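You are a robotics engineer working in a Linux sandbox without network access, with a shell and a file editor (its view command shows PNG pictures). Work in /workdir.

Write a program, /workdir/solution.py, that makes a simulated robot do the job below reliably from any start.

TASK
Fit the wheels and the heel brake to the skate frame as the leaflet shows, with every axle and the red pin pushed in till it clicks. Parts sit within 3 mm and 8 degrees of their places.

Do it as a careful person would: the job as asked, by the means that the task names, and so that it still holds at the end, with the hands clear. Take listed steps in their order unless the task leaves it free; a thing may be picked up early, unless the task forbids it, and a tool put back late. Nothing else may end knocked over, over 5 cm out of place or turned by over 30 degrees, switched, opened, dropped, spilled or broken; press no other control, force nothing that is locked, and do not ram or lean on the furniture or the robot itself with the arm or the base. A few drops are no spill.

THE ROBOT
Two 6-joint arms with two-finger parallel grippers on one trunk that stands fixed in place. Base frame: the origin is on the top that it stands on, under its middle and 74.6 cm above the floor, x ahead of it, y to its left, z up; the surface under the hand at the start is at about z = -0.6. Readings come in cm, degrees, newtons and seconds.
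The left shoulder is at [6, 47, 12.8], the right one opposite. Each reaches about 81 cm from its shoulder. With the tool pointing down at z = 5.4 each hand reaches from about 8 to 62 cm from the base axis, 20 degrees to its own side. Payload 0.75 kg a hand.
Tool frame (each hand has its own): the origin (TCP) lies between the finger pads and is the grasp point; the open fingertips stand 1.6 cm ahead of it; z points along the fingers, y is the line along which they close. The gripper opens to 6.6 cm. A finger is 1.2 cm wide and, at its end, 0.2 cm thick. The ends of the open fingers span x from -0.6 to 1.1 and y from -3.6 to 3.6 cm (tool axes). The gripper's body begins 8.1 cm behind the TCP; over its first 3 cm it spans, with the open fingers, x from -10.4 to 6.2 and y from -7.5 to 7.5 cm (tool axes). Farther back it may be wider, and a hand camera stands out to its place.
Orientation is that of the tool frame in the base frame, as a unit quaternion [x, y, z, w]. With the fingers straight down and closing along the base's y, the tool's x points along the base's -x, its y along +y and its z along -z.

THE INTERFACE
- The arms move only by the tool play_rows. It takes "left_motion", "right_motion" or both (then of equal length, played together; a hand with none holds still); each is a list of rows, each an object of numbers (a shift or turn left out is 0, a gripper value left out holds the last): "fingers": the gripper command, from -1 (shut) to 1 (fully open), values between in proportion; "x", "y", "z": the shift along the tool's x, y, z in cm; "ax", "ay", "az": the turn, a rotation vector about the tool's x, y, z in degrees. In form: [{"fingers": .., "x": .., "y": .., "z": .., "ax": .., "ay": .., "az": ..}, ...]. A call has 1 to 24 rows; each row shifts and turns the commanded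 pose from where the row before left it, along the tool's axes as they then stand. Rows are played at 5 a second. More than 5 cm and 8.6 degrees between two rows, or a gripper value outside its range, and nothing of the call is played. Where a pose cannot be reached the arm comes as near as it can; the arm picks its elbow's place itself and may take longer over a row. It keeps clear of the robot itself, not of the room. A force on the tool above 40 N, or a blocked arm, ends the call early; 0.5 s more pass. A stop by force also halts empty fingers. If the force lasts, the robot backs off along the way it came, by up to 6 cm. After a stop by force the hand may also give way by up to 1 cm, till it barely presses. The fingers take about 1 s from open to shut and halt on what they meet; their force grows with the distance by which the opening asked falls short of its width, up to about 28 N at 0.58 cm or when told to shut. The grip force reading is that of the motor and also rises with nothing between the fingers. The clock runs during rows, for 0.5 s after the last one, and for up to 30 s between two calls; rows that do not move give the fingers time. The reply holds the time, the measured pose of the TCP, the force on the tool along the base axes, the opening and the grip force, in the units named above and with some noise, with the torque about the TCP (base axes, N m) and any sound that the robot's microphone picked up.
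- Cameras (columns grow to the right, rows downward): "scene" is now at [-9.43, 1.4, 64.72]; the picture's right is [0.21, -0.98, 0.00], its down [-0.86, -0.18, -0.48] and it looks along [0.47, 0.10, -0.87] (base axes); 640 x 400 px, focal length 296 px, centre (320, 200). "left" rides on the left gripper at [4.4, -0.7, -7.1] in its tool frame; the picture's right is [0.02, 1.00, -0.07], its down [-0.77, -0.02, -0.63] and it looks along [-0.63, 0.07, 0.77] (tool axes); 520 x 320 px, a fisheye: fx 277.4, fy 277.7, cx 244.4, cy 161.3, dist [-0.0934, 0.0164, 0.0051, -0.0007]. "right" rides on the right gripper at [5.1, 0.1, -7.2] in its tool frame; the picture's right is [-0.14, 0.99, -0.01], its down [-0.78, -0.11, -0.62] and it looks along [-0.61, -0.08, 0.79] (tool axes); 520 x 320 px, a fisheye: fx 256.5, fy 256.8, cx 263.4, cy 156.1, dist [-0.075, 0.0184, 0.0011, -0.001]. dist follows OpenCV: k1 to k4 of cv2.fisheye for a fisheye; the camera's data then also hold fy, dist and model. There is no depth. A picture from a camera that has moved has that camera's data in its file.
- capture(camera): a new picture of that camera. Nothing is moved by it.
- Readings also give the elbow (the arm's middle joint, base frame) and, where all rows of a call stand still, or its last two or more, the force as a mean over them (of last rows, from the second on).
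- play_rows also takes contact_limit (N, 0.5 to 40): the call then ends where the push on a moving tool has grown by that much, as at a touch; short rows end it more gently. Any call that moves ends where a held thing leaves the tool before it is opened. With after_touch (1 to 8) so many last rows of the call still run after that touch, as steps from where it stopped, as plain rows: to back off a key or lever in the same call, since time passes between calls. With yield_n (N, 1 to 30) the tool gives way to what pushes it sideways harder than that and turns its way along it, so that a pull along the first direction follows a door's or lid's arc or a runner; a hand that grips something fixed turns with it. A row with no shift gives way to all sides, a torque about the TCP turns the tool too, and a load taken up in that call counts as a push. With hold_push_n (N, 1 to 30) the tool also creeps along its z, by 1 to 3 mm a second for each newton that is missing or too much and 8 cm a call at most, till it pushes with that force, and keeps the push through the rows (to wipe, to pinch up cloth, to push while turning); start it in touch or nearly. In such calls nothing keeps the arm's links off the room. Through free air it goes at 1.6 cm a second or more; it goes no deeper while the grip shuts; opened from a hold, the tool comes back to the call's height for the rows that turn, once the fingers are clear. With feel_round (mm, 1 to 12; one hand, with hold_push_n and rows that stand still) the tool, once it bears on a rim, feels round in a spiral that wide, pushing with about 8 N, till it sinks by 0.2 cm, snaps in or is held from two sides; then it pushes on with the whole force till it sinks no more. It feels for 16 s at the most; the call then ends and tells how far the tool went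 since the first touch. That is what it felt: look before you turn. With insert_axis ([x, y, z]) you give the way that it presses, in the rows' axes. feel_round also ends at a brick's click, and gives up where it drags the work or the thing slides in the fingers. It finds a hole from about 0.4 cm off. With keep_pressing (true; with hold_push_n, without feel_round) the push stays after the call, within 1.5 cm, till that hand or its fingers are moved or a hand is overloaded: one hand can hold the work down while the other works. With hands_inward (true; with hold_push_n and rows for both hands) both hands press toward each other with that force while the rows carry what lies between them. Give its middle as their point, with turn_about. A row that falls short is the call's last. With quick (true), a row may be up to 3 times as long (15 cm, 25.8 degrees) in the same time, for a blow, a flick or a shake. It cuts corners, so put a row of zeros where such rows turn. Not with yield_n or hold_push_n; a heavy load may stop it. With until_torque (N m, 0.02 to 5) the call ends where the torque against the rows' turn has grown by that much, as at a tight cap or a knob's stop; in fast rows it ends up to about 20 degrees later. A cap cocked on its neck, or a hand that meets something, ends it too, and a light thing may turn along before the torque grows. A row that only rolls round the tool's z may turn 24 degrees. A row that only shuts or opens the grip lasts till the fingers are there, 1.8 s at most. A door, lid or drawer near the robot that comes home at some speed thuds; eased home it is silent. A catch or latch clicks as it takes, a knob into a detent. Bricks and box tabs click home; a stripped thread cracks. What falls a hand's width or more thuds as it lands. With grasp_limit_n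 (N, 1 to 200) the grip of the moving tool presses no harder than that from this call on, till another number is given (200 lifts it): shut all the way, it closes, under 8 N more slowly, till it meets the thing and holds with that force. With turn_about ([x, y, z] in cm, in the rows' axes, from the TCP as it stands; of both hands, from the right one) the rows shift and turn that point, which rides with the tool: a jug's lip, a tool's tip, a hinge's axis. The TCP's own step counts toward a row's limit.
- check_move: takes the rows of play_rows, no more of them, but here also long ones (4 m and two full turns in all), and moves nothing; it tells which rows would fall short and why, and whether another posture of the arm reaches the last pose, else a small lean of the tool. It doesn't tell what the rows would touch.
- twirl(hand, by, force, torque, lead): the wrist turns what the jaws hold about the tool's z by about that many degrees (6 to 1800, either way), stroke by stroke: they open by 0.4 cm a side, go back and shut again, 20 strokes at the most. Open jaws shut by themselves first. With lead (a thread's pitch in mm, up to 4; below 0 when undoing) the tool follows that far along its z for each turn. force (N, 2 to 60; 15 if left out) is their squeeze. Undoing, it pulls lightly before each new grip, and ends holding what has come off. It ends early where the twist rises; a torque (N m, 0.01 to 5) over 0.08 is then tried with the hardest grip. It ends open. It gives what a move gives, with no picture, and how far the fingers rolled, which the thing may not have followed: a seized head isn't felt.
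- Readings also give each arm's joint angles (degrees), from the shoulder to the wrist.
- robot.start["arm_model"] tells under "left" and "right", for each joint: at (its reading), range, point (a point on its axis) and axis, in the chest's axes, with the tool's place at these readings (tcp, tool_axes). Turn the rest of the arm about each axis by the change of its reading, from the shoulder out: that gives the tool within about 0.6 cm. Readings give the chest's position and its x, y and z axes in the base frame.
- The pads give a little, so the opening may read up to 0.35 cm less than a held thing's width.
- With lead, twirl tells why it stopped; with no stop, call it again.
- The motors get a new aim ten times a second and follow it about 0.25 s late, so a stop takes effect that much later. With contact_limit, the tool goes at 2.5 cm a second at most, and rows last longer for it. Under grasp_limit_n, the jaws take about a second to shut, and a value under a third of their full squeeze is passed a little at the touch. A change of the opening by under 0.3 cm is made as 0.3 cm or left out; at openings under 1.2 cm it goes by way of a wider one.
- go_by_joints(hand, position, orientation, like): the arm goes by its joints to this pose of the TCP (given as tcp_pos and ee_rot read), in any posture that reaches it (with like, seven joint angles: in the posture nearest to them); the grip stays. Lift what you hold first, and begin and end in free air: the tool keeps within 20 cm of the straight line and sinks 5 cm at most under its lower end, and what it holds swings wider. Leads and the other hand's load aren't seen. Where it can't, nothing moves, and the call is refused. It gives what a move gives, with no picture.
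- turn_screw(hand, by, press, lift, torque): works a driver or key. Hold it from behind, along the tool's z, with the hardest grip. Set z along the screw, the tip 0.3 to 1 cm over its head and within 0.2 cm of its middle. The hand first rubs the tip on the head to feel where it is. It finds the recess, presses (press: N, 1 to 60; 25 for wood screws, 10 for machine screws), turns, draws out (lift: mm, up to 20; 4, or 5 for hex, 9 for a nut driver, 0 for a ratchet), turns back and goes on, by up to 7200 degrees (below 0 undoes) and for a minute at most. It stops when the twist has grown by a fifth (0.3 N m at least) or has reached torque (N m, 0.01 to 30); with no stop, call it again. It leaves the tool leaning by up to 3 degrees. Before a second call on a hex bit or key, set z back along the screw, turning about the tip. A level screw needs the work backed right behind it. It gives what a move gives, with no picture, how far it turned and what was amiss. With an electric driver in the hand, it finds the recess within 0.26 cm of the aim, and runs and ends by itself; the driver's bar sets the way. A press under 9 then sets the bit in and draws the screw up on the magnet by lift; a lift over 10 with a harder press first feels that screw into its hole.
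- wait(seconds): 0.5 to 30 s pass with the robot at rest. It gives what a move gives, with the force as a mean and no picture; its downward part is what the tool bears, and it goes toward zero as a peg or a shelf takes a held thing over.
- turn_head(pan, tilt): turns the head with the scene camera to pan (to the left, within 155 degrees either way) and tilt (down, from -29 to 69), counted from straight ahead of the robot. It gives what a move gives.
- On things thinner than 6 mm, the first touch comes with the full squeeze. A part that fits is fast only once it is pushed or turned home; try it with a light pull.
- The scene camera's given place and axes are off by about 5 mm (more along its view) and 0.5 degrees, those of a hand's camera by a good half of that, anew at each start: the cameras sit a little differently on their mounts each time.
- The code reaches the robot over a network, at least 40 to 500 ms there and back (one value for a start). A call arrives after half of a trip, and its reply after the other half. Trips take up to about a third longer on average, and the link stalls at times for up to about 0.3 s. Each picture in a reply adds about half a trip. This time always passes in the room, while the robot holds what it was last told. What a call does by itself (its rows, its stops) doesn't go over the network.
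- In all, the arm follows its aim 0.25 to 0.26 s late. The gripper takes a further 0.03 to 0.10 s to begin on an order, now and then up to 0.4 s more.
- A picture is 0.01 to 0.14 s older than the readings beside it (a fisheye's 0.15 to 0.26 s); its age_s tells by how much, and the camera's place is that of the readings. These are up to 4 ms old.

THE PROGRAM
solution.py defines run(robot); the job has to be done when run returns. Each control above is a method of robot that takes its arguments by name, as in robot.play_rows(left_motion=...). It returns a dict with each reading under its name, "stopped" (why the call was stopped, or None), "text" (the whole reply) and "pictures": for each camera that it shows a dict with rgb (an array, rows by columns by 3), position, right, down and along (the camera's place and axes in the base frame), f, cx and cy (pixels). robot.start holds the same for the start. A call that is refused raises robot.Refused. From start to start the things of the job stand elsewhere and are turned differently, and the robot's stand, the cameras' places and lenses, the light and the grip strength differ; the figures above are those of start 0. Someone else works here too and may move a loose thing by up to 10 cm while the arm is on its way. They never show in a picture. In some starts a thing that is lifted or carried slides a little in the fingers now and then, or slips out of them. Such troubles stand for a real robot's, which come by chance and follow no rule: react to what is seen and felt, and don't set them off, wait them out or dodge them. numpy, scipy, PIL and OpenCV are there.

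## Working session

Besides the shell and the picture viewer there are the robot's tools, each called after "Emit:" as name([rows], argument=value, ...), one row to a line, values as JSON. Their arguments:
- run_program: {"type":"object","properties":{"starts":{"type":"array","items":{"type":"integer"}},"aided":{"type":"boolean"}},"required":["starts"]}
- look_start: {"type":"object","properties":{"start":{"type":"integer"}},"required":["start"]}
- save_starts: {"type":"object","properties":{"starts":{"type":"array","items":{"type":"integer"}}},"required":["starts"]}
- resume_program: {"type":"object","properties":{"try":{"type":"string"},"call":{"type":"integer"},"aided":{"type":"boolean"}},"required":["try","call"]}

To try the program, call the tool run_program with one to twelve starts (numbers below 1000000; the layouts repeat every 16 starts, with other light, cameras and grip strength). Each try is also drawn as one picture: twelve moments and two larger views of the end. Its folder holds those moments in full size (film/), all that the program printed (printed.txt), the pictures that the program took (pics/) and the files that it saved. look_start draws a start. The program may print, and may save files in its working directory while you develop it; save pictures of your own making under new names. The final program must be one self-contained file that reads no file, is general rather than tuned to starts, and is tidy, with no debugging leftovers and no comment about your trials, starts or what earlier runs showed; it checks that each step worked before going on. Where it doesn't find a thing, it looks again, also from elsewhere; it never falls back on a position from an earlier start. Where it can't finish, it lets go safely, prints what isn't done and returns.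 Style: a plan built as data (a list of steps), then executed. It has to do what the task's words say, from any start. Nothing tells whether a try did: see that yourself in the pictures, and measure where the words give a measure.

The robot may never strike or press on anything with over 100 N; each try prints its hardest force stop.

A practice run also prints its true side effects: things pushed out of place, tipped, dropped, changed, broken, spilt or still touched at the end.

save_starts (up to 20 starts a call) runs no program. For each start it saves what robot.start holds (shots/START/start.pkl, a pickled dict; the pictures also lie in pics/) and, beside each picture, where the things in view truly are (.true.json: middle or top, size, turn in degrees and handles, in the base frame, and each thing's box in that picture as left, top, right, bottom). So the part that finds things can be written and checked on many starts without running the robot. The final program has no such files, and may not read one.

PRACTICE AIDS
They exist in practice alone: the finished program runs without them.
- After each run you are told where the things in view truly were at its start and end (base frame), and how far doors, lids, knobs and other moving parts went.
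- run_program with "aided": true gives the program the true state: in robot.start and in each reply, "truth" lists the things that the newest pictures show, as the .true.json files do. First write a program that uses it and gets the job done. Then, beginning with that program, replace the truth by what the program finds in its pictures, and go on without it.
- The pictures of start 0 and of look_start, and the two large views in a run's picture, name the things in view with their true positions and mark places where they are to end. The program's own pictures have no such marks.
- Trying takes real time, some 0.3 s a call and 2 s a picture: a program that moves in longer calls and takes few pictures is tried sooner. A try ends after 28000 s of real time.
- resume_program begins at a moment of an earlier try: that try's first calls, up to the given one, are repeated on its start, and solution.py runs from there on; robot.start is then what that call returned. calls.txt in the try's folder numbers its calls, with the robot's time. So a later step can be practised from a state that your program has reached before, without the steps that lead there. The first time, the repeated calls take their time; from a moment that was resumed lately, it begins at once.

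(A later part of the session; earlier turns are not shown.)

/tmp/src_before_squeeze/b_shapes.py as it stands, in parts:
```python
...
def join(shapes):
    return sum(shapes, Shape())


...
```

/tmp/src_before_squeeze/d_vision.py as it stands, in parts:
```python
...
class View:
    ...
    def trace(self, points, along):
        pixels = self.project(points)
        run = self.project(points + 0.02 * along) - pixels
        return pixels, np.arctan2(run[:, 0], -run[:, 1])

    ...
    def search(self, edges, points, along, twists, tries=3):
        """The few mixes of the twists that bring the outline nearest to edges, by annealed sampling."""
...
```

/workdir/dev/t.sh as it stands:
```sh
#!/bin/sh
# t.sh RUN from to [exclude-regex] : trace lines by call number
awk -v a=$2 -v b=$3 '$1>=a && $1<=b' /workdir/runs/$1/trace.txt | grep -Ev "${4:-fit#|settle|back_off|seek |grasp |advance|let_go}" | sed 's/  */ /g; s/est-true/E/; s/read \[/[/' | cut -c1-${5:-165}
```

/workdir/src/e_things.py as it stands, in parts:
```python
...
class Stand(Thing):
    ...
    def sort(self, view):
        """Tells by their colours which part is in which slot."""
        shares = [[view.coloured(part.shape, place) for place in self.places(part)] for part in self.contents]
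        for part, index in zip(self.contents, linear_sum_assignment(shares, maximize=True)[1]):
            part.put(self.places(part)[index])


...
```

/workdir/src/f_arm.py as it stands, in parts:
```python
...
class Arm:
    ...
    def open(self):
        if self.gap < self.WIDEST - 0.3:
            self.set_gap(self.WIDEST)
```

Emit:
run_program(starts=[100,101,102,103,104,105,106,107], aided=false)

```text
start 100: the program ran to its end; ended at 1061 s after 532 calls; force stops 0; side effects: none; picture: runs/038_start100/film.png
truly, at the start (base frame, cm): white wheel middle [28.0, 27.2, 4.1], turned 103.0 degrees; orange wheel middle [21.4, 25.6, 4.3], turned 103.0 degrees; orange wheel middle [25.9, 36.1, 4.3], turned 103.0 degrees; white wheel middle [19.2, 34.9, 4.1], turned -77.0 degrees; brake holder middle [35.5, -24.4, 1.8], turned -114.0 degrees; brake pad middle [51.7, -30.6, 1.8], turned -94.0 degrees; gold axle middle [23.6, -24.6, 1.9], turned -73.0 degrees; gold axle middle [24.7, -28.5, 1.9], turned -73.0 degrees; gold axle middle [25.9, -32.3, 1.9], turned -73.0 degrees; black axle middle [27.4, -36.0, 1.9], turned -73.0 degrees; red pin middle [28.5, -39.8, 1.8], turned -73.0 degrees; axle rest middle [25.6, -32.4, 1.0], turned -73.0 degrees; skate leaflet middle [58.2, -0.1, 13.2], turned -92.0 degrees; wheel rack middle [23.6, 31.0, 1.2], turned -77.0 degrees
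truly, at the end (base frame, cm): white wheel middle [32.3, -8.6, 6.5], turned 100.0 degrees; orange wheel middle [30.9, -0.9, 6.5], turned 100.0 degrees; orange wheel middle [29.5, 6.8, 6.5], turned 100.0 degrees; white wheel middle [28.2, 14.5, 6.5], turned -80.0 degrees; brake holder middle [32.9, -12.4, 6.3], turned -79.0 degrees; brake pad middle [33.4, -15.0, 8.0], turned -79.0 degrees; gold axle middle [27.4, 14.4, 6.5], turned -80.0 degrees; gold axle middle [28.8, 6.7, 6.5], turned -80.0 degrees; gold axle middle [30.2, -1.0, 6.5], turned -80.0 degrees; black axle middle [31.5, -8.7, 6.5], turned -80.0 degrees; red pin middle [32.7, -15.2, 7.2], turned -79.0 degrees; axle rest middle [25.6, -32.3, 1.0], turned -73.0 degrees; wheel rack middle [23.5, 31.0, 1.2], turned -77.0 degrees
Done: white wheel into place 4
Done: orange wheel into place 3
Done: orange wheel into place 2
Done: white wheel into place 1
Done: gold axle through wheel 1
Done: gold axle through wheel 2
Done: gold axle through wheel 3
Done: brake holder onto the heel
Done: black axle through the holder and wheel 4
Done: brake pad into the holder
Done: red pin through the holder and the pad

start 101: the program ran to its end; ended at 1005 s after 517 calls; force stops 0; side effects: none; picture: runs/038_start101/film.png
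truly, at the start (base frame, cm): white wheel middle [32.1, 37.5, 3.3], turned 46.0 degrees; orange wheel middle [27.1, 42.1, 3.5], turned 47.0 degrees; orange wheel middle [38.3, 44.2, 3.5], turned 47.0 degrees; white wheel middle [33.4, 48.9, 3.3], turned 47.0 degrees; brake holder middle [29.1, -26.1, 1.0], turned -88.0 degrees; brake pad middle [31.4, -17.0, 1.0], turned -91.0 degrees; gold axle middle [14.1, -13.9, 1.1], turned -76.0 degrees; gold axle middle [15.1, -17.8, 1.1], turned -76.0 degrees; gold axle middle [17.3, -25.5, 1.1], turned -76.0 degrees; black axle middle [16.0, -21.7, 1.1], turned -75.0 degrees; red pin middle [18.3, -29.4, 1.0], turned -76.0 degrees; axle rest middle [15.8, -21.8, 0.2], turned -76.0 degrees; skate leaflet middle [62.1, 1.3, 12.4], turned -112.0 degrees; wheel rack middle [32.8, 43.2, 0.4], turned -133.0 degrees
truly, at the end (base frame, cm): white wheel middle [36.0, 21.5, 5.7], turned -98.0 degrees; orange wheel middle [34.9, 13.8, 5.7], turned -98.0 degrees; orange wheel middle [33.8, 6.0, 5.7], turned -98.0 degrees; white wheel middle [32.7, -1.7, 5.7], turned -98.0 degrees; brake holder middle [32.1, -5.5, 5.5], turned -98.0 degrees; brake pad middle [31.8, -8.3, 7.2], turned -98.0 degrees; gold axle middle [35.2, 21.6, 5.7], turned -98.0 degrees; gold axle middle [34.1, 13.9, 5.7], turned -98.0 degrees; gold axle middle [33.0, 6.1, 5.7], turned -98.0 degrees; black axle middle [31.9, -1.6, 5.7], turned -98.0 degrees; red pin middle [31.1, -8.1, 6.4], turned -97.0 degrees; wheel rack middle [32.6, 43.3, 0.4], turned -133.0 degrees; axle rest middle [15.9, -22.1, 0.2], turned -77.0 degrees
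Done: white wheel into place 4
Done: orange wheel into place 3
Done: orange wheel into place 2
Done: white wheel into place 1
Done: gold axle through wheel 1
Done: gold axle through wheel 2
Done: gold axle through wheel 3
Done: brake holder onto the heel
Done: black axle through the holder and wheel 4
Done: brake pad into the holder
Done: red pin through the holder and the pad

start 102: the program ran to its end; ended at 1253 s after 595 calls; force stops 0; side effects: none; picture: runs/038_start102/film.png
truly, at the start (base frame, cm): white wheel middle [26.9, 46.1, 4.1], turned 74.0 degrees; orange wheel middle [20.3, 47.9, 4.3], turned 74.0 degrees; orange wheel middle [29.4, 54.9, 4.3], turned 74.0 degrees; white wheel middle [22.8, 56.8, 4.1], turned 74.0 degrees; brake holder middle [38.5, -11.3, 1.8], turned -66.0 degrees; brake pad middle [31.1, -7.3, 1.8], turned -88.0 degrees; gold axle middle [23.8, -14.1, 1.9], turned -87.0 degrees; gold axle middle [24.0, -18.1, 1.9], turned -87.0 degrees; gold axle middle [24.2, -22.1, 1.9], turned -87.0 degrees; black axle middle [24.8, -26.1, 1.9], turned -87.0 degrees; red pin middle [25.0, -30.1, 1.8], turned -87.0 degrees; axle rest middle [23.9, -22.1, 1.0], turned -87.0 degrees; skate leaflet middle [55.9, 7.7, 13.2], turned -81.0 degrees; wheel rack middle [24.9, 51.5, 1.2], turned -106.0 degrees
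truly, at the end (base frame, cm): white wheel middle [25.5, 29.1, 6.5], turned -88.0 degrees; orange wheel middle [25.8, 21.3, 6.5], turned -87.0 degrees; orange wheel middle [26.2, 13.5, 6.5], turned -88.0 degrees; white wheel middle [26.5, 5.7, 6.5], turned -87.0 degrees; brake holder middle [26.6, 1.9, 6.4], turned -87.0 degrees; brake pad middle [26.8, -0.8, 8.0], turned -88.0 degrees; gold axle middle [24.8, 29.1, 6.5], turned -88.0 degrees; gold axle middle [25.4, 13.5, 6.5], turned -88.0 degrees; gold axle middle [25.1, 21.3, 6.5], turned -88.0 degrees; black axle middle [25.7, 5.7, 6.5], turned -88.0 degrees; red pin middle [26.1, -0.9, 7.2], turned -87.0 degrees; wheel rack middle [25.7, 51.4, 1.2], turned -108.0 degrees; axle rest middle [23.9, -22.7, 1.0], turned -87.0 degrees
Done: white wheel into place 4
Done: orange wheel into place 3
Done: orange wheel into place 2
Done: white wheel into place 1
Done: gold axle through wheel 1
gold axle through wheel 2: the right arm fell short; trying again
Done: gold axle through wheel 2
Done: gold axle through wheel 3
Done: brake holder onto the heel
Done: black axle through the holder and wheel 4
Done: brake pad into the holder
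Done: red pin through the holder and the pad

start 103: the program ran to its end; ended at 1038 s after 509 calls; force stops 0; side effects: none; picture: runs/038_start103/film.png
truly, at the start (base frame, cm): white wheel middle [51.6, 31.7, 4.1], turned 95.0 degrees; orange wheel middle [44.8, 31.0, 4.3], turned 95.0 degrees; orange wheel middle [50.8, 40.8, 4.3], turned 95.0 degrees; white wheel middle [44.0, 40.3, 4.1], turned 95.0 degrees; brake holder middle [40.8, -13.5, 1.8], turned -130.0 degrees; brake pad middle [36.8, -27.4, 1.8], turned -142.0 degrees; gold axle middle [18.4, -13.8, 1.9], turned -127.0 degrees; gold axle middle [16.0, -17.0, 1.9], turned -127.0 degrees; gold axle middle [13.5, -20.2, 1.9], turned -127.0 degrees; black axle middle [11.4, -23.6, 1.9], turned -127.0 degrees; red pin middle [9.0, -26.8, 1.8], turned -127.0 degrees; axle rest middle [13.3, -20.0, 1.0], turned -127.0 degrees; wheel rack middle [47.8, 36.0, 1.2], turned -85.0 degrees; skate leaflet middle [63.0, 2.9, 13.2], turned -97.0 degrees
truly, at the end (base frame, cm): white wheel middle [33.1, -0.2, 6.5], turned 82.0 degrees; orange wheel middle [34.2, 7.5, 6.5], turned 81.0 degrees; orange wheel middle [35.4, 15.2, 6.5], turned 82.0 degrees; white wheel middle [36.5, 22.9, 6.5], turned 81.0 degrees; brake holder middle [32.5, -4.1, 6.3], turned -98.0 degrees; brake pad middle [32.2, -6.7, 8.0], turned -98.0 degrees; gold axle middle [35.8, 23.0, 6.5], turned -98.0 degrees; gold axle middle [34.6, 15.3, 6.5], turned -98.0 degrees; gold axle middle [33.5, 7.6, 6.5], turned -98.0 degrees; black axle middle [32.4, -0.1, 6.5], turned -98.0 degrees; red pin middle [31.5, -6.6, 7.2], turned -98.0 degrees; wheel rack middle [47.3, 36.0, 1.2], turned -85.0 degrees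; axle rest middle [13.4, -19.9, 1.0], turned -127.0 degrees
Done: white wheel into place 4
Done: orange wheel into place 3
Done: orange wheel into place 2
Done: white wheel into place 1
Done: gold axle through wheel 1
Done: gold axle through wheel 2
Done: gold axle through wheel 3
Done: brake holder onto the heel
Done: black axle through the holder and wheel 4
Done: brake pad into the holder
Done: red pin through the holder and the pad

start 104: the program ran to its end; ended at 1032 s after 524 calls; force stops 0; side effects: none; picture: runs/038_start104/film.png
truly, at the start (base frame, cm): white wheel middle [41.4, 31.6, 3.2], turned 79.0 degrees; orange wheel middle [34.7, 32.7, 3.5], turned 79.0 degrees; orange wheel middle [43.0, 40.6, 3.5], turned 79.0 degrees; white wheel middle [36.4, 41.9, 3.2], turned 79.0 degrees; brake holder middle [35.3, -29.9, 0.9], turned -106.0 degrees; brake pad middle [55.0, -27.1, 1.0], turned -101.0 degrees; gold axle middle [10.6, -15.2, 1.1], turned -78.0 degrees; gold axle middle [11.5, -19.1, 1.1], turned -78.0 degrees; gold axle middle [12.4, -23.0, 1.1], turned -78.0 degrees; black axle middle [13.6, -26.8, 1.1], turned -78.0 degrees; red pin middle [14.4, -30.7, 1.0], turned -78.0 degrees; axle rest middle [12.1, -23.0, 0.1], turned -78.0 degrees; skate leaflet middle [61.0, 3.2, 12.3], turned -104.0 degrees; wheel rack middle [38.9, 36.8, 0.4], turned -101.0 degrees
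truly, at the end (base frame, cm): white wheel middle [32.2, -8.2, 5.6], turned 87.0 degrees; orange wheel middle [32.7, -0.4, 5.6], turned 87.0 degrees; orange wheel middle [33.1, 7.4, 5.6], turned -93.0 degrees; white wheel middle [33.5, 15.2, 5.6], turned -93.0 degrees; brake holder middle [32.0, -12.0, 5.5], turned -92.0 degrees; brake pad middle [31.9, -14.7, 7.1], turned -93.0 degrees; gold axle middle [32.8, 15.2, 5.7], turned -93.0 degrees; gold axle middle [32.3, 7.5, 5.7], turned -93.0 degrees; gold axle middle [31.9, -0.3, 5.7], turned -93.0 degrees; black axle middle [31.5, -8.1, 5.7], turned -93.0 degrees; red pin middle [31.2, -14.7, 6.3], turned -92.0 degrees; wheel rack middle [38.6, 36.8, 0.4], turned -101.0 degrees; axle rest middle [12.1, -23.1, 0.1], turned -78.0 degrees
Done: white wheel into place 4
Done: orange wheel into place 3
Done: orange wheel into place 2
Done: white wheel into place 1
Done: gold axle through wheel 1
Done: gold axle through wheel 2
Done: gold axle through wheel 3
Done: brake holder onto the heel
Done: black axle through the holder and wheel 4
Done: brake pad into the holder
Done: red pin through the holder and the pad

start 105: the program ran to its end; ended at 975 s after 542 calls; force stops 0; side effects: none; picture: runs/038_start105/film.png
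truly, at the start (base frame, cm): white wheel middle [35.8, 23.8, 3.8], turned 89.0 degrees; orange wheel middle [29.0, 23.8, 4.0], turned 89.0 degrees; orange wheel middle [36.0, 33.1, 4.0], turned -91.0 degrees; white wheel middle [29.2, 33.1, 3.8], turned 89.0 degrees; brake holder middle [55.7, -23.1, 1.4], turned -37.0 degrees; brake pad middle [55.2, -37.4, 1.5], turned -89.0 degrees; gold axle middle [19.0, -23.0, 1.6], turned -49.0 degrees; gold axle middle [21.6, -26.0, 1.6], turned -49.0 degrees; gold axle middle [24.2, -29.1, 1.6], turned -49.0 degrees; black axle middle [27.1, -31.9, 1.6], turned -49.0 degrees; red pin middle [29.7, -34.9, 1.5], turned -49.0 degrees; axle rest middle [24.0, -29.2, 0.6], turned -49.0 degrees; wheel rack middle [32.5, 28.5, 0.9], turned -91.0 degrees; skate leaflet middle [61.9, 7.4, 12.8], turned -77.0 degrees
truly, at the end (base frame, cm): white wheel middle [38.8, -14.6, 6.2], turned -83.0 degrees; orange wheel middle [37.8, -6.9, 6.2], turned 97.0 degrees; orange wheel middle [36.9, 0.9, 6.2], turned -83.0 degrees; white wheel middle [36.0, 8.6, 6.2], turned 97.0 degrees; brake holder middle [39.2, -18.5, 6.0], turned -82.0 degrees; brake pad middle [39.6, -21.2, 7.7], turned -82.0 degrees; gold axle middle [35.2, 8.5, 6.2], turned -83.0 degrees; gold axle middle [36.2, 0.8, 6.2], turned -83.0 degrees; gold axle middle [37.1, -7.0, 6.2], turned -83.0 degrees; black axle middle [38.0, -14.7, 6.2], turned -83.0 degrees; red pin middle [38.9, -21.2, 6.9], turned -82.0 degrees; axle rest middle [24.0, -29.3, 0.6], turned -49.0 degrees; wheel rack middle [32.2, 28.5, 0.9], turned -92.0 degrees
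Done: white wheel into place 4
Done: orange wheel into place 3
Done: orange wheel into place 2
Done: white wheel into place 1
Done: gold axle through wheel 1
Done: gold axle through wheel 2
Done: gold axle through wheel 3
Done: brake holder onto the heel
Done: black axle through the holder and wheel 4
Done: brake pad into the holder
Done: red pin through the holder and the pad

start 106: the program ran to its end; ended at 1095 s after 584 calls; force stops 0; side effects: none; picture: runs/038_start106/film.png
truly, at the start (base frame, cm): white wheel middle [32.9, 31.2, 3.4], turned 115.0 degrees; orange wheel middle [26.8, 28.3, 3.6], turned 115.0 degrees; orange wheel middle [29.1, 39.5, 3.6], turned 115.0 degrees; white wheel middle [22.9, 36.8, 3.4], turned 115.0 degrees; brake holder middle [39.0, -24.6, 1.0], turned -60.0 degrees; brake pad middle [52.1, -29.2, 1.1], turned -92.0 degrees; gold axle middle [23.5, -22.6, 1.2], turned -85.0 degrees; gold axle middle [23.8, -26.5, 1.2], turned -85.0 degrees; gold axle middle [24.2, -30.5, 1.2], turned -85.0 degrees; black axle middle [24.8, -34.5, 1.2], turned -85.0 degrees; red pin middle [25.2, -38.5, 1.1], turned -85.0 degrees; axle rest middle [23.9, -30.6, 0.2], turned -85.0 degrees; skate leaflet middle [62.9, 3.1, 12.4], turned -65.0 degrees; wheel rack middle [27.9, 34.0, 0.5], turned -65.0 degrees
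truly, at the end (base frame, cm): white wheel middle [29.0, 12.6, 5.8], turned 100.0 degrees; orange wheel middle [31.8, -2.8, 5.8], turned 101.0 degrees; orange wheel middle [30.4, 4.9, 5.8], turned 100.0 degrees; white wheel middle [33.3, -10.4, 5.8], turned 100.0 degrees; brake holder middle [34.0, -14.2, 5.6], turned -79.0 degrees; brake pad middle [34.5, -16.9, 7.3], turned -78.0 degrees; gold axle middle [28.3, 12.5, 5.8], turned -79.0 degrees; gold axle middle [29.7, 4.8, 5.8], turned -79.0 degrees; gold axle middle [31.1, -2.9, 5.8], turned -79.0 degrees; black axle middle [32.5, -10.6, 5.8], turned -79.0 degrees; red pin middle [33.8, -17.0, 6.5], turned 102.0 degrees; axle rest middle [23.9, -31.2, 0.2], turned -86.0 degrees; wheel rack middle [27.7, 33.9, 0.5], turned -65.0 degrees
Done: white wheel into place 4
Done: orange wheel into place 3
Done: orange wheel into place 2
Done: white wheel into place 1
Done: gold axle through wheel 1
Done: gold axle through wheel 2
Done: gold axle through wheel 3
Done: brake holder onto the heel
Done: black axle through the holder and wheel 4
Done: brake pad into the holder
red pin through the holder and the pad: the red pin is not in its place; trying again
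Done: red pin through the holder and the pad

start 107: the program ran to its end; ended at 1159 s after 553 calls; force stops 0; side effects: none; picture: runs/038_start107/film.png
truly, at the start (base frame, cm): white wheel middle [27.4, 44.0, 3.2], turned 101.0 degrees; orange wheel middle [20.7, 42.6, 3.4], turned 101.0 degrees; orange wheel middle [25.6, 53.0, 3.4], turned 101.0 degrees; white wheel middle [18.9, 51.7, 3.2], turned 101.0 degrees; brake holder middle [37.8, -21.2, 0.9], turned -113.0 degrees; brake pad middle [61.2, -12.5, 0.9], turned -109.0 degrees; gold axle middle [16.3, -3.0, 1.0], turned -47.0 degrees; gold axle middle [19.0, -5.9, 1.0], turned -47.0 degrees; gold axle middle [21.7, -8.9, 1.0], turned -47.0 degrees; black axle middle [24.7, -11.5, 1.0], turned -47.0 degrees; red pin middle [27.5, -14.4, 0.9], turned -47.0 degrees; axle rest middle [21.6, -9.0, 0.1], turned -47.0 degrees; skate leaflet middle [52.1, 12.9, 12.3], turned -91.0 degrees; wheel rack middle [23.1, 47.9, 0.3], turned -79.0 degrees
truly, at the end (base frame, cm): white wheel middle [33.8, 4.3, 5.6], turned 94.0 degrees; orange wheel middle [33.2, 12.0, 5.6], turned 95.0 degrees; orange wheel middle [32.7, 19.8, 5.6], turned -86.0 degrees; white wheel middle [32.1, 27.6, 5.6], turned -86.0 degrees; brake holder middle [34.1, 0.5, 5.4], turned -85.0 degrees; brake pad middle [34.3, -2.2, 7.1], turned -85.0 degrees; gold axle middle [31.3, 27.5, 5.6], turned -86.0 degrees; gold axle middle [31.9, 19.8, 5.6], turned -86.0 degrees; gold axle middle [32.5, 12.0, 5.6], turned -86.0 degrees; black axle middle [33.1, 4.2, 5.6], turned -86.0 degrees; red pin middle [33.6, -2.3, 6.3], turned -85.0 degrees; wheel rack middle [25.2, 48.4, 0.3], turned -75.0 degrees
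Done: white wheel into place 4
Done: orange wheel into place 3
Done: orange wheel into place 2
Done: white wheel into place 1
Done: gold axle through wheel 1
Done: gold axle through wheel 2
Done: gold axle through wheel 3
Done: brake holder onto the heel
Done: black axle through the holder and wheel 4
Done: brake pad into the holder
Done: red pin through the holder and the pad
```

View /workdir/runs/038_start106/film.png

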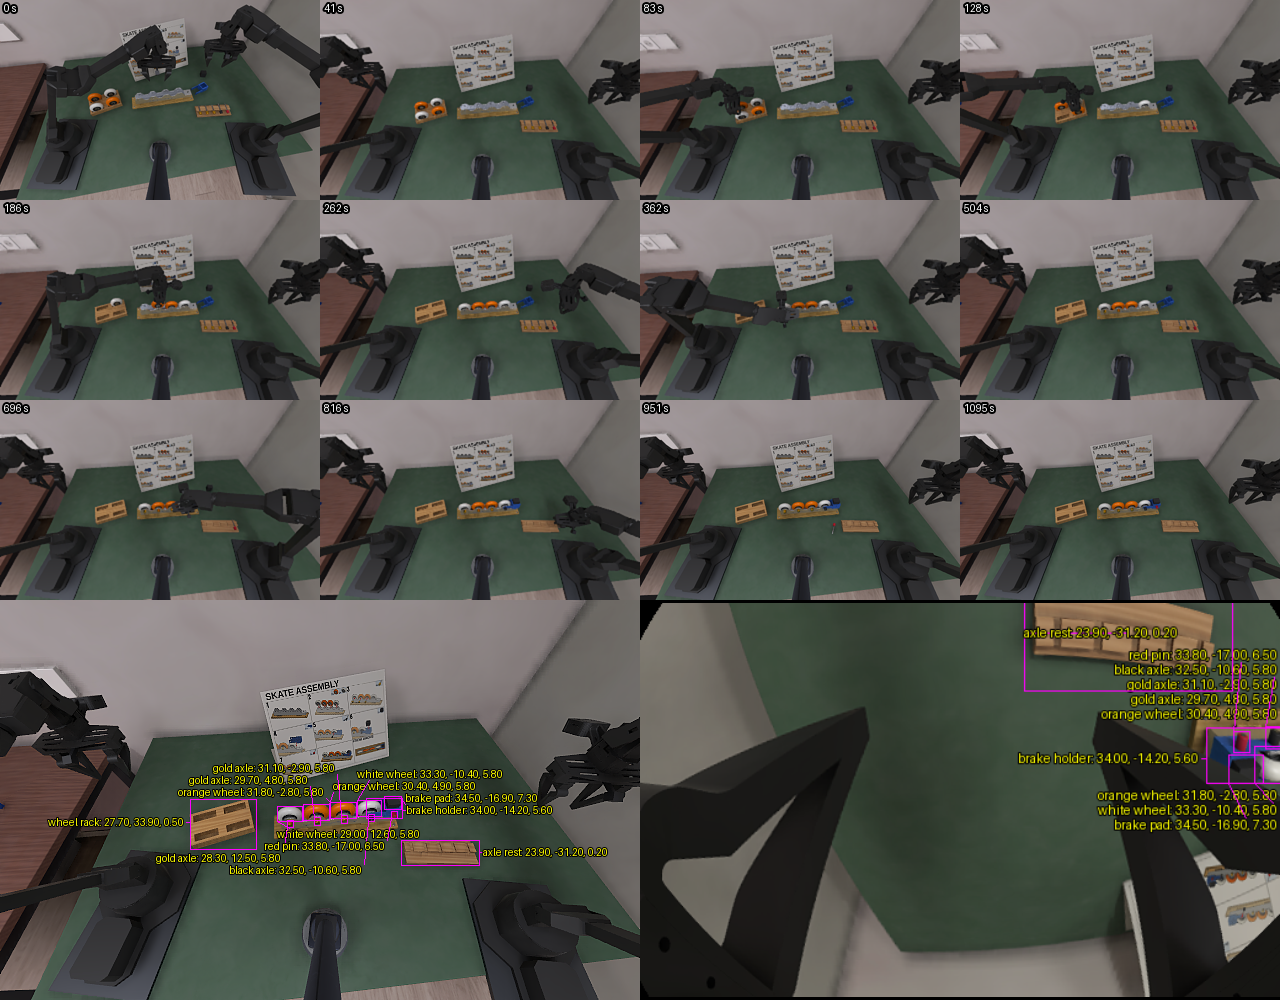

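```bash
cd /workdir; cat dev/s.sh; dev/s.sh 038_start106 'red pin through' 0 110 'fit#' | cut -c1-190
```

```text
#!/bin/sh
# s.sh RUN 'step text' from to [exclude] : trace lines relative to a step's first call
n=$(grep "==== $2" /workdir/runs/$1/trace.txt | head -1 | awk '{print $1}'); /workdir/dev/t.sh $1 $((n+$3)) $((n+$4)) "$5"
 433 inspect: at 0.03 0.03 0.03 0.10 0.09 -0.05 
 433 carry_out ======== red pin through the holder and the pad t=792 cpu=79
 433 choose: cost 10 right [ 24.8 -39. 1. ] tilt pick 12 place 12 width 1.3 to [ 33.2 -17.1 6.3] up [0. 0. 1.]
 433 grasp []
 435 travel: right q [ 34 -30 142 -7 56 33] at [ 20.9 -39.3 8.6]
 436 locate: red pin 24.76 -38.95 1.00 
 437 settle: miss -0.11 0.04 -0.15 0.07 0.60 0.10
 438 locate: red pin 24.72 -38.94 0.98 
 442 settle: miss -0.09 -0.00 0.04 -0.24 -0.09 0.47
 443 locate: red pin 24.75 -38.98 1.01 
 445 settle: miss 0.02 -0.06 0.02 -0.16 -0.05 0.01
 446 set_gap: 0.00 -> 1.26 (32 N)
 447 slide: miss -0.15 -0.06 -0.16 force 0 [-0.87, 0.59, -4.32]
 448 check: at -12.65 -20.02 -1.32 -0.16 0.91 -6.82 | hand 0.01 0.01 0.03 -0.05 0.14 -0.24 gap 1.26 
 450 travel: right q [ 61 11 110 -13 51 58] at [ 25.6 -18.6 7.8]
 451 check: at -6.66 -0.07 0.08 -0.51 -0.47 0.04 | hand 0.02 0.00 0.02 -0.07 0.19 -0.34 gap 1.26 
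 453 settle: miss -0.01 -0.04 -0.08 0.13 0.02 -0.19
 454 check: at -5.24 -0.09 -0.12 0.13 -0.07 -0.82 | hand 0.02 0.00 0.02 0.06 0.20 0.28 gap 1.26 
 454 enter []
 455 settle: miss 0.04 0.06 0.04 0.16 -0.06 0.02
 456 slide: miss -0.40 -0.04 -0.14 force 0 [-6.6, -5.77, 0.72]
 457 check: at -4.53 -0.05 -0.19 -0.38 0.59 0.21 | hand 0.02 0.01 0.02 0.02 0.33 0.08 gap 1.26 
 462 settle: miss -0.07 -0.08 -0.06 -0.23 -0.00 0.31
 463 slide: miss -0.58 0.05 -0.11 force 0 [-8.07, -6.37, -0.07]
 464 check: at -4.76 0.07 -0.13 -0.43 0.45 0.43 | hand 0.03 0.01 0.01 0.03 0.18 0.15 gap 1.26 
 466 settle: miss -0.02 -0.04 0.01 0.21 -0.07 -0.21
 467 slide: miss -0.62 -0.02 -0.15 force 0 [-7.62, -6.47, -0.55]
 468 check: at -4.77 -0.07 -0.05 -0.39 0.40 0.37 | hand 0.04 0.01 -0.00 -0.01 -0.16 -0.02 gap 1.26 
 468 advance [4.14]
 469 slide: miss -0.58 0.00 -0.23 force 0 [-9.32, -6.24, 1.33]
 470 check: at -4.72 -0.06 -0.26 -0.49 0.55 0.08 | hand 0.04 -0.00 -0.01 0.10 -0.28 0.53 gap 1.26 
 471 slide: miss -0.55 -0.06 -0.20 force 2 [-10.57, -7.25, 0.13]
 472 check: at -4.73 -0.11 -0.25 -0.51 0.64 0.12 | hand 0.04 0.00 -0.02 0.15 -0.42 0.78 gap 1.26 
 473 slide: miss -0.59 -0.09 -0.20 force 3 [-12.29, -8.0, -0.39]
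 474 check: at -4.71 -0.13 -0.27 -0.70 0.55 -0.13 | hand 0.05 0.00 -0.02 0.20 -0.64 1.03 gap 1.26 
 474 feel_round [0.12]
 477 slide: miss -0.52 0.04 -0.09 force 2 [-10.47, -7.24, -0.02]
 478 check: at -4.66 0.04 0.04 -0.01 -9.67 0.76 | hand 0.05 0.00 -0.01 0.11 -11.29 0.47 gap 1.26 
 478 feel_round [0.22]
 481 slide: miss 0.24 -0.20 0.12 force 2 [-4.17, -4.65, -0.76]
 482 check: at -3.83 -0.19 0.20 0.14 0.24 -0.68 | hand 0.05 -0.01 0.00 0.14 -11.38 0.75 gap 1.26 
 482 advance [3.2399999999999998]
 483 slide: miss -0.33 -0.05 -0.01 force 0 [-8.5, -7.26, 0.55]
 484 check: at -3.61 -0.03 -0.12 -0.16 0.29 0.99 | hand 0.04 0.01 -0.01 0.04 -11.40 -0.23 gap 1.26 
 485 slide: miss -0.30 0.04 0.02 force 2 [-9.01, -6.4, -0.22]
 486 check: at -3.56 0.04 -0.08 -0.14 0.24 0.80 | hand 0.04 0.01 0.00 -0.02 -11.34 -0.79 gap 1.26 
 487 slide: miss -0.28 0.10 -0.00 force 3 [-10.02, -6.47, 0.19]
 488 check: at -3.50 0.10 -0.11 -0.08 0.59 0.81 | hand 0.03 0.02 0.01 -0.08 -11.24 -1.29 gap 1.26 
 488 feel_round [0.12]
 491 slide: miss -0.13 0.22 0.05 force 1 [0.93, 4.97, -0.46]
 492 check: at -3.37 0.21 0.01 0.09 0.52 0.34 | hand 0.03 0.01 0.02 -0.09 -11.18 -1.41 gap 1.26 
 493 slide: miss -0.48 0.26 0.07 force 0 [-8.45, -6.0, 0.23]
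 494 slide: miss -0.48 0.25 0.08 force 2 [-10.37, -5.4, -0.55]
 495 slide: miss -0.22 0.25 0.04 force 5 [-2.24, 5.14, -0.81]
 496 slide: miss -0.16 0.23 -0.00 force 8 [-4.17, 5.94, -0.91]
 497 slide: miss -0.20 0.23 0.02 force 10 [-15.41, -6.26, -2.73]
 498 slide: miss -0.11 -0.06 0.00 force 0 [-3.84, -3.34, -2.25]
 498 push: left 3.26 strength 26
 498 let_go []
 500 slide: miss 0.02 -0.02 -0.10 force 0 [-0.62, 0.39, -3.71]
 503 travel: right q [ 68 2 80 -16 91 47] at [ 23.2 -18.3 28.5]
 505 travel: right q [49 -6 87 0 84 0] at [ 26.5 -23. 29.1]
 507 travel: right q [ 80 8 78 -25 94 89] at [ 20.5 -15.1 27. ]
 508 TROUBLE the red pin is not in its place
 508 back_off []
 510 slide: miss -0.01 -0.01 -0.16 force 0 [-0.45, -6.37, -4.8]
 510 seek []
 511 travel: right q [ 53 -3 118 -2 45 35] at [ 26. -21.3 12.2]
 512 sightings: #446 red pin []
 513 travel: right q [ 1 -18 102 1 96 -1] at [ 26.2 -46.2 25. ]
 515 sightings: #448 red pin 1.76 1.71 1.65 1.44 at 22.86 -16.04 1.62 up -0.46 -0.57 0.68 
 516 travel: right q [ 66 7 104 -1 69 18] at [ 19.2 -18.3 12.3]
 517 sightings: #449 red pin 1.94 1.85 1.75 1.64 at 23.67 -16.39 -0.07 up -0.09 -0.00 1.00 
 518 travel: right q [ 2 -18 102 1 96 0] at [ 26.2 -46. 25.1]
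 520 travel: left q [-70 47 34 -7 87 20] at [23.2 -6.7 19.4]
 521 sightings: #450 red pin 1.96 1.84 1.68 1.53 at 23.75 -16.39 -0.06 up -0.09 -0.00 1.00 
 521 agreed: 1.94 True 
 521 agreed: 1.86 False 
 521 agreed: 1.79 False 
 521 agreed: 1.80 False 
 521 agreed: 1.93 True 
 521 agreed: 1.85 False 
 521 agreed: 1.78 False 
 521 agreed: 1.70 False 
 521 agreed: 1.62 False 
 521 seek: red pin at 22.16 -16.02 -0.19 up -0.09 -0.00 1.00 
 521 choose: cost 8 right [ 23.7 -16.4 -0.1] tilt pick 7 place 12 width 1.3 to [ 33.3 -17. 6.6] up [-0. -0. 1.]
 521 grasp []
 524 travel: left q [ 14 -18 102 -2 96 2] at [25.7 51.3 24.9]
 526 travel: right q [ 52 21 96 6 66 -118] at [ 27. -16.9 7.6]
 527 locate: red pin 23.62 -16.41 -0.06 
 529 settle: miss -0.03 0.00 0.04 -0.20 -0.14 0.00
 530 locate: red pin 23.58 -16.43 -0.09 
 531 settle: miss 0.00 -0.03 -0.10 -0.20 0.32 -0.17
 532 locate: red pin 23.60 -16.43 -0.10 
 534 settle: miss 0.01 0.03 -0.03 0.09 0.12 -0.17
 535 set_gap: 0.00 -> 1.26 (31 N)
 536 slide: miss -0.10 -0.13 -0.11 force 0 [-0.14, -0.43, -4.56]
 537 check: at -9.46 2.41 -2.91 -7.67 1.51 153.57 | hand -0.03 -0.01 -0.02 0.13 0.34 0.67 gap 1.26 
 539 travel: right q [ 61 11 110 -11 52 55] at [ 25.4 -18.6 8.1]
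 540 check: at -6.89 0.13 0.22 -0.16 0.52 0.98 | hand -0.04 0.00 0.00 0.05 0.50 0.26 gap 1.26 
 541 settle: miss -0.08 -0.03 -0.11 -0.30 0.19 0.11
 542 check: at -5.28 -0.08 -0.13 -0.26 0.20 -0.07 | hand -0.04 -0.00 0.01 0.09 0.44 0.43 gap 1.26 
 542 enter []
```

```bash
cd /workdir && cat > dev/lets.py <<'E'
import sys,glob,re,collections
D=collections.defaultdict(list)
for g in sys.argv[1:]:
  for f in sorted(glob.glob('runs/'+g+'/trace.txt')):
    L=open(f).read().split('\n'); step=''
    for i,l in enumerate(L):
        m=re.search('======== (\w+ \w+)',l)
        if m: step=m.group(1)
        m=re.search(r'push: left (\S+)',l)
        if m and 'let_go' in L[i+1]: D[step].append((float(m.group(1)),f.split('/')[1]))
for k,v in D.items():
    v.sort(); print(k,len(v),' '.join('%.2f'%a for a,_ in v)); print('   ',v[-5:])
E
python dev/lets.py '02[6-9]*' '03*' 2>/dev/null; cat src/e_things.py
```

```text
gold axle 132 0.01 0.03 0.06 0.07 0.09 0.12 0.13 0.15 0.18 0.22 0.23 0.23 0.24 0.25 0.26 0.26 0.27 0.31 0.31 0.31 0.32 0.32 0.32 0.32 0.34 0.35 0.35 0.36 0.38 0.39 0.39 0.39 0.39 0.39 0.40 0.40 0.42 0.42 0.43 0.44 0.44 0.45 0.45 0.46 0.46 0.46 0.48 0.48 0.48 0.49 0.49 0.49 0.49 0.49 0.49 0.49 0.50 0.50 0.51 0.51 0.51 0.51 0.52 0.53 0.54 0.54 0.54 0.55 0.55 0.55 0.56 0.56 0.57 0.57 0.57 0.57 0.58 0.58 0.58 0.58 0.58 0.61 0.61 0.61 0.62 0.62 0.62 0.62 0.62 0.62 0.63 0.63 0.63 0.63 0.64 0.64 0.64 0.65 0.66 0.66 0.66 0.67 0.67 0.68 0.68 0.70 0.72 0.73 0.73 0.74 0.74 0.74 0.74 0.74 0.75 0.76 0.76 0.76 0.77 0.77 0.77 0.79 0.79 0.79 0.79 0.80 0.80 0.85 1.16 2.05 2.08 2.49
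    [(0.85, '026_start3'), (1.16, '027_start13'), (2.05, '026_start4'), (2.08, '038_start100'), (2.49, '031_start35')]
black axle 45 -0.05 0.10 0.19 0.21 0.27 0.29 0.32 0.32 0.34 0.35 0.35 0.38 0.42 0.45 0.46 0.47 0.49 0.51 0.51 0.52 0.54 0.54 0.55 0.55 0.56 0.58 0.58 0.60 0.61 0.64 0.64 0.65 0.65 0.68 0.69 0.69 0.70 0.72 0.74 0.75 0.77 0.77 0.77 0.79 0.82
    [(0.77, '028_start14'), (0.77, '030_start10'), (0.77, '035_start32'), (0.79, '038_start105'), (0.82, '036_start35')]
red pin 44 1.73 1.84 1.87 1.88 1.88 1.88 1.89 1.89 1.90 1.90 1.91 1.91 1.91 1.92 1.92 1.92 1.92 1.93 1.93 1.93 1.94 1.95 1.95 1.96 1.96 1.97 1.97 1.97 1.99 2.00 2.01 2.01 2.02 2.02 2.05 2.06 2.08 2.09 2.15 2.42 2.59 2.62 2.64 3.26
    [(2.42, '029_start33'), (2.59, '037_start10'), (2.62, '038_start100'), (2.64, '028_start14'), (3.26, '038_start106')]

# ---------------------------------------------------------------- what is known of each thing

DOWN = turn(180 * Y)
FINGERTIP = np.array([0.3, 0, 1.4])
HALF_TURNS = [SAME, turn(180 * Z)]
ROLLS = [turn(angle * X) for angle in range(0, 360, 10)]
ON_EACH_FACE = [turn(vector) for vector in (ORIGIN, 90 * X, 180 * Y, 90 * Y, -90 * Y, -90 * X)]


class Thing:
    """A shape and its pose on whatever bears it.

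    Its postures are the ways it can lie on a table, the usual one first. Its nests are the places on
    other things that it may fall into. In them, some share of it may seem sunk into the other thing.
    """

    postures = [SAME]
    lookalikes = [SAME]
    contents = ()
    viewed_from = 27
    most_sunk = 0.22
    bearer = local = last_seen = None
    seen_close = fallen = False

    def __init__(self, name, shape):
        self.name, self.shape, self.nests = name, shape, []

    @property
    def pose(self):
        return self.bearer.pose @ self.local

    @property
    def middle(self):
        return carry(self.pose, self.shape.middle)

    @property
    def found(self):
        return self.bearer is not None and (not isinstance(self.bearer, Thing) or self.bearer.found)

    def whole(self):
        """The shape to look for."""
        return self.shape

    def put(self, frame, bearer=None):
        self.bearer = bearer or self.bearer
        self.local = inv(self.bearer.pose) @ frame

    def lose(self):
        if self.found:
            self.last_seen, self.fallen = self.middle, isinstance(self, Part)
        self.bearer, self.seen_close = None, False

    def nest_poses(self):
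        return [bearer.pose @ nest for bearer, nest in self.nests if bearer.found]

    def height(self, frame, level):
        return carry(frame, self.shape.corners)[:, 2].min() - level

    def lying(self, frame, level):
        """The pose, raised or lowered till the thing rests at that level."""
        return shift(-self.height(frame, level) * Z) @ frame

    @staticmethod
    def tilt(frame, posture):
        return angle_between(frame[2, :3], posture[2, :3])

    def lies_flat(self, level):
        return (min(self.tilt(self.pose, posture) for posture in self.postures) < 2.5
                and abs(self.height(self.pose, level)) < 0.6)

    def alike(self, frame):
        """The poses that are easily taken for this one."""
        return [frame @ shift(self.shape.middle) @ other @ shift(-self.shape.middle) for other in self.lookalikes]

    def marked(self, view, frame, screen):
        """What speaks for a pose in a picture, besides its edges and colours."""
        return 0

    def sights(self):
        """The lines of sight that tell most of how it lies."""
        return []


class Frame(Thing):
    lookalikes = HALF_TURNS


class Stand(Thing):
    """A thing with parts in its slots."""

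    lookalikes = HALF_TURNS

    def __init__(self, name, shape, slots, parts):
        super().__init__(name, shape)
        self.parts = parts
        for index, part in enumerate(parts):
            part.nests = [(self, part.lying(slot, slot[2, 3])) for slot in slots]
            part.bearer, part.local = part.nests[index]

    @property
    def contents(self):
        return [part for part in self.parts if part.bearer is self]

    def whole(self):
        colours = np.bitwise_or.reduce([solid.colours for part in self.parts for solid in part.shape.solids])
        return self.shape + join(part.shape.at(part.local) for part in self.contents).painted(colours)

    def places(self, part):
        return [self.pose @ nest for bearer, nest in part.nests if bearer is self]

    def sort(self, view):
        """Tells by their colours which part is in which slot."""
        shares = [[view.coloured(part.shape, place) for place in self.places(part)] for part in self.contents]
        for part, index in zip(self.contents, linear_sum_assignment(shares, maximize=True)[1]):
            part.put(self.places(part)[index])


class Grip:
    """The tool's pose on a part, the part's width there, and how much less this grip is liked."""

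    spare = 1.6
    sink = None

    def __init__(self, point, yaw, pitch, width, cost=0, posture=SAME):
        self.pose = shift(point) @ posture @ turn(yaw * Z) @ turn(-pitch * Y) @ DOWN @ shift(-FINGERTIP)
        self.width, self.cost = width, cost


class BossGrip(Grip):
    """For a wheel that lies flat, too wide for the fingers: they rest on its bearing and pinch the boss."""

    spare = 0.9
    sink = X

    def __init__(self, yaw, pitch):
        super().__init__((-1.95, 0, 0.005 * -abs(pitch)), yaw, pitch, 1.2, 14 - 0.1 * abs(pitch))


class Part(Thing):
    """A thing to fit. It comes to its seat along its way: through free air, then through tight places.

    Both are given as distances from the seat. Its twins are the turns that leave it the same.
    """

    way = -Z
    twins = [SAME]
    viewed_from = 20
    clicks = False

    @property
    def unit(self):
        """What to look for to find it: its stand, or itself."""
        return self.bearer if isinstance(self.bearer, Stand) else self

    def sights(self):
        return [side * self.pose[:3, 0] - 1.1 * Z for side in (-1, 1)]


class Wheel(Part):
    postures = [UPRIGHT, SAME]
    most_sunk = 0.4
    twins = [roll @ half for roll in ROLLS for half in HALF_TURNS]
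    grips = [Grip((0, 0, 2.2), 90, 0, 2.38)]
    grips += [BossGrip(yaw, side * pitch) for yaw, side in ((0, 1), (180, -1)) for pitch in (50, 62, 74)]
    free, tight = (6.0, 2.4), (1.2, 0)

    def __init__(self, name, colours, radius):
        super().__init__(name, wheel_shape(radius, colours))


class Pin(Part):
    postures = [turn(5 * Y)]
    way = X
    twins = ROLLS
    clicks = True
    presses = [roll @ Grip((-2.2, 0, -0.15), 0, pitch, 0).pose for roll in ROLLS for pitch in (30, 45)]

    def __init__(self, name, colours, head, shaft, length):
        super().__init__(name, pin_shape(head, shaft, length, colours))
        self.head = Shape(solids=self.shape.solids[:1])
        self.grips = [Grip((-back, 0, -0.1), 0, pitch, 2 * head, cost) for back, pitch, cost in
                      ((0.8, -35, 4), (0.8, -18, 3.5), (1.2, 0, 3), (1.05, 12, 1.5), (1.0, 25, 0), (1.0, 35, 0.3), (1.0, 45, 1))]
        self.free, self.tight = (length + 2, length + 0.4), (length - 0.7, length - 1.6)
        astride = ((length - HEAD_LENGTH) / 2 - 0.12, 0, 0.6)
        self.pinches = [roll @ Grip(astride, yaw, 0, 0, posture=turn(-5 * Y)).pose for roll in ROLLS for yaw in (-90, 90)]

    def sights(self):
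        return [side * np.cross(self.pose[:3, 0], Z) - 1.5 * Z for side in (-1, 1)]

    def marked(self, view, frame, screen):
        """How well the head shows."""
        return 0.5 * (view.coloured(self.head, frame, screen) - 0.7)


class Holder(Part):
    postures = ON_EACH_FACE[:5]
    lookalikes = [SAME, turn(180 * Y)]
    grips = [Grip((0, 0.8, 2.1), yaw, pitch, 4.6, cost)
             for yaw, cost in ((90, 0), (-90, 4)) for pitch in range(0, 360, 10)]
    grips += [Grip((1.7 * side, 0.8, 1.84), yaw, pitch, 3.68, 0, turn(90 * side * Y))
              for side in (-1, 1) for yaw in (-90, 90) for pitch in (-45, -30, 30, 45)]
    grips += [Grip((0.01 * pitch * side, 0, 2.9), 90 - 90 * side, pitch, 4.5, 1)
              for side in (-1, 1) for pitch in (-40, -30, 35, 45, 55)]
    free, tight = (5.6, 2.7), (1.7, 0.6, 0)


class Pad(Part):
    postures = ON_EACH_FACE
    twins = HALF_TURNS
    lookalikes = [face @ turn(yaw * Z) for face in ON_EACH_FACE for yaw in (0, 90)]
    grips = [Grip((0, 0, 3.05 if abs(pitch) < 70 else 1.6), yaw, pitch, 3.02 if yaw else 3.6, 2 * (pitch % 90 == 60))
             for yaw in (0, 90) for pitch in range(-150, 151, 15)]
    grips += [Grip((0, 0, 1.9), yaw, pitch, 3.8, 1, turn(90 * X)) for yaw in (0, 180) for pitch in range(0, 180, 30)]
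    free, tight = (4.0, 2.6), (1.5, 0.15)

    def marked(self, view, frame, screen):
        """How well the bore stands out from the face round it."""
        facing = unit(carry(inv(frame), view.eye) - self.shape.middle)[0]
        mouth = PAD_BORE * (np.sign(facing), 1, 1)
        inner, outer = (view.sample(view.grey, view.project(carry(frame, mouth + radius * spokes(16)))) for radius in (0.2, 0.7))
        contrast = norm(inner - outer.mean()) / 4 / (outer.std() + 0.5)
        return 0.08 * np.clip(contrast - 1, 0, 3) * (abs(facing) > 0.015 * norm(view.eye - frame[:3, 3]))


def make_rack():
    wheels = [Wheel(*data) for data in [("white wheel", PALE, 3.6), ("orange wheel", ORANGE | GOLD | RED, 3.8)] * 2]
    return Stand("wheel rack", rack_shape(), RACK_SLOTS, wheels)


def make_rest():
    pins = [Pin("gold axle", GOLD | ORANGE, 0.78, 0.37, 4.12) for _ in range(3)]
    pins += [Pin("black axle", DARK, 0.78, 0.37, 4.84), Pin("red pin", RED | ORANGE, 0.67, 0.25, 4.84)]
    return Stand("axle rest", rest_shape(), REST_SLOTS, pins)
```

```bash
cd /workdir && cat src/c_models.py
```

```text
# ---------------------------------------------------------------- the things
# Each thing has x along the axles, y towards the skate's toe and z up.

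AXLE_HEIGHT = 6.57
AXLE_PLACES = (11.7, 3.9, -3.9, -11.7)
FRAME_SIDE = 1.95
HOLDER_SIDE = 2.3
HOLDER_REACH = 6.53
HOLDER_SEAT = shift(0, AXLE_PLACES[3] - HOLDER_REACH, 4.5)
POCKET_FLOOR = 1.56
POCKET_RIM = 3.68
PIN_HEIGHT = 2.72
HEAD_LENGTH = 1.58
PAD_BORE = np.array([1.48, 0, 1.14])


def frame_shape():
    xs, valley, top = (1.54, 1.94), AXLE_HEIGHT - 1.1, AXLE_HEIGHT + 1.1
    wall = plate(xs, [(14.47, 1.95), (14.47, valley), (-14.5, valley), (-15.2, 4.46), (-15.2, 1.95)])
    wall += join(plate(xs, [(y + 2.82, valley), (y + 1.22, top), (y - 1.22, top), (y - 2.82, valley)])
                 for y in AXLE_PLACES)
    channel = (wall + wall.at(MIRROR_X) + box((-1.54, 1.54), (14.47, -15.2), (1.95, 2.38))).welded()
    holes = join(hole(x, y, AXLE_HEIGHT, 0.44, facing) for y in AXLE_PLACES for x, facing in zip(xs, (-1, 1)))
    heel = box((-1.93, 1.93), (-15.2, -19.44), (1.98, 4.46))
    peg = cone(4.46, 0.4, 5.39, 0.4, (False, False)) + cone(5.39, 0.4, 5.71, 0.18, (False, True))
    board = box((-3.94, 3.94), (16.83, -20.83), (0, 1.26)).painted(WOOD)
    screws = join(hole(1.29, y, x, 0.42, 1).at(UPRIGHT) for x in (-2.98, 2.98) for y in (15.75, -19.76))
    metal = channel + holes + holes.at(MIRROR_X) + heel + peg.at(shift(0, -17.48, 0) @ UPRIGHT)
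    return board + screws + metal.painted(PALE)


def wheel_shape(radius, colours):
    angles = np.radians(np.arange(-90, 91, 7.5))
    profile = np.c_[1.19 * np.sin(angles), radius - 1.25 + 1.24 * np.cos(angles), np.sin(angles), np.cos(angles)]
    tyre = join(ring(x, r, normal, False) for x, r, *normal in profile)
    hub = ring(1.18, 2.15, (1, 0)) + ring(1.16, 1.1, (1, 0)) + ring(1.49, 0.39, (1, 0))
    boss = lathed([(x, 0.6) for x in (-1.5, 1.5)]) + lathed([(x, 1.1) for x in (-1.188, 1.188)])
    solids = lathed(profile[::4, :2] * (0.98, 1)).painted(colours) + lathed([(x, 2.15) for x in (-1.18, 1.18)])
    return solids + boss.painted(PALE | DARK) + tyre + hub + hub.at(MIRROR_X)


def pin_shape(head, shaft, length, colours):
    steel = cone(0, shaft, length - 0.35, shaft, (False, False)) + cone(length - 0.35, shaft, length, shaft / 2, (False, True))
    shape = cone(-HEAD_LENGTH, head, 0, head).painted(colours) + steel.painted(PALE | DARK)
    shape.gleams = True
    return shape


def holder_shape():
    outer, inner, walls = HOLDER_SIDE, 1.55, (POCKET_FLOOR, POCKET_RIM)
    side = box((inner, outer), (-2.25, 2.25), walls) + box((2.0, outer), (2.25, 7.62), (0.93, 3.05))
    end = box((-inner, inner), (1.86, 2.25), walls)
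    floor = box((-outer, outer), (-2.25, 2.25), (0, POCKET_FLOOR))
    holes = (hole(outer, HOLDER_REACH, 2.0, 0.48, 1) + hole(2.0, HOLDER_REACH, 2.0, 0.48, -1)
             + hole(outer, 0, PIN_HEIGHT, 0.33, 1) + hole(inner, 0, PIN_HEIGHT, 0.33, -1))
    body = (side + side.at(MIRROR_X) + end + end.at(MIRROR_Y) + floor).welded().painted(BLUE)
    return body + holes + holes.at(MIRROR_X) + hole(POCKET_FLOOR, 0.74, 0, 0.44, 1).at(UPRIGHT)


def pad_shape():
    bore = hole(*PAD_BORE, 0.38, 1)
    return box((-1.48, 1.48), (-1.78, 1.78), (0, 3.8)) + bore + bore.at(MIRROR_X)


REST_SLOTS = [shift(-1.0, y, 1.18) for y in (8, 4, 0, -4, -8)]
RACK_SLOTS = [shift(x, y, 0.56) for x in (-3.39, 3.39) for y in (-4.6, 4.6)]


def rest_shape():
    grooves = (-10.43, -8, -4, 0, 4, 8, 10.43)
    ridge = join(box((-0.39, 2.41), (a + 0.43, b - 0.43), (1.07, 2.02)) for a, b in zip(grooves, grooves[1:]))
    return (box((-3.5, 3.5), (-10, 10), (0, 1.07)) + ridge).painted(WOOD)


def rack_shape():
    slot = Shape(box((-1.26, 1.26), (-3.44, 3.44), (2.0, 2.5)).samples)
    return box((-5.6, 5.6), (-9, 9), (0, 2.5)).painted(WOOD) + join(slot.at(shift(place[:2, 3], 0)) for place in RACK_SLOTS)


def leaflet_shape():
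    corners = [(x + back, y, z) for x, z in ((0, 0.3), (15.0, 26.3)) for y in (-21, 21) for back in (0, 0.2)]
    return polyhedron(corners).painted(~(GREEN | DARK))


def finger_shape():
    """One finger in the tool frame, its inner face at y = 0; only its outline counts as edges."""
    tip = [(x, y, 1.68) for x in (0.79, -0.21) for y in (0.01, 0.19)]
    blade = polyhedron(tip + [(2.0, 0.59, -4), (-2.29, 0.59, -4), (1.91, 2.71, -4), (-2.29, 2.71, -4)])
    (_, _, z), (nx, ny, nz), _ = blade.samples.transpose(1, 2, 0)
    outline = (z > -3.5) & (((nx < -0.5) & (ny < -0.5)) | ((nx > 0.5) & (ny > 0.4)) | (nz > 0.6))
    knuckle = [(x, y, z) for y in (0.7, 3.2) for x, z in ((2.0, -3.7), (-2.29, -4), (2.0, -8), (-3.7, -8))]
    return Shape(blade.samples[outline], blade.solids + [Solid(knuckle)])


FINGER = finger_shape()


def fingers(gap):
    one = FINGER.at(shift(0, gap / 2, 0))
    return one + one.at(MIRROR_Y)
```

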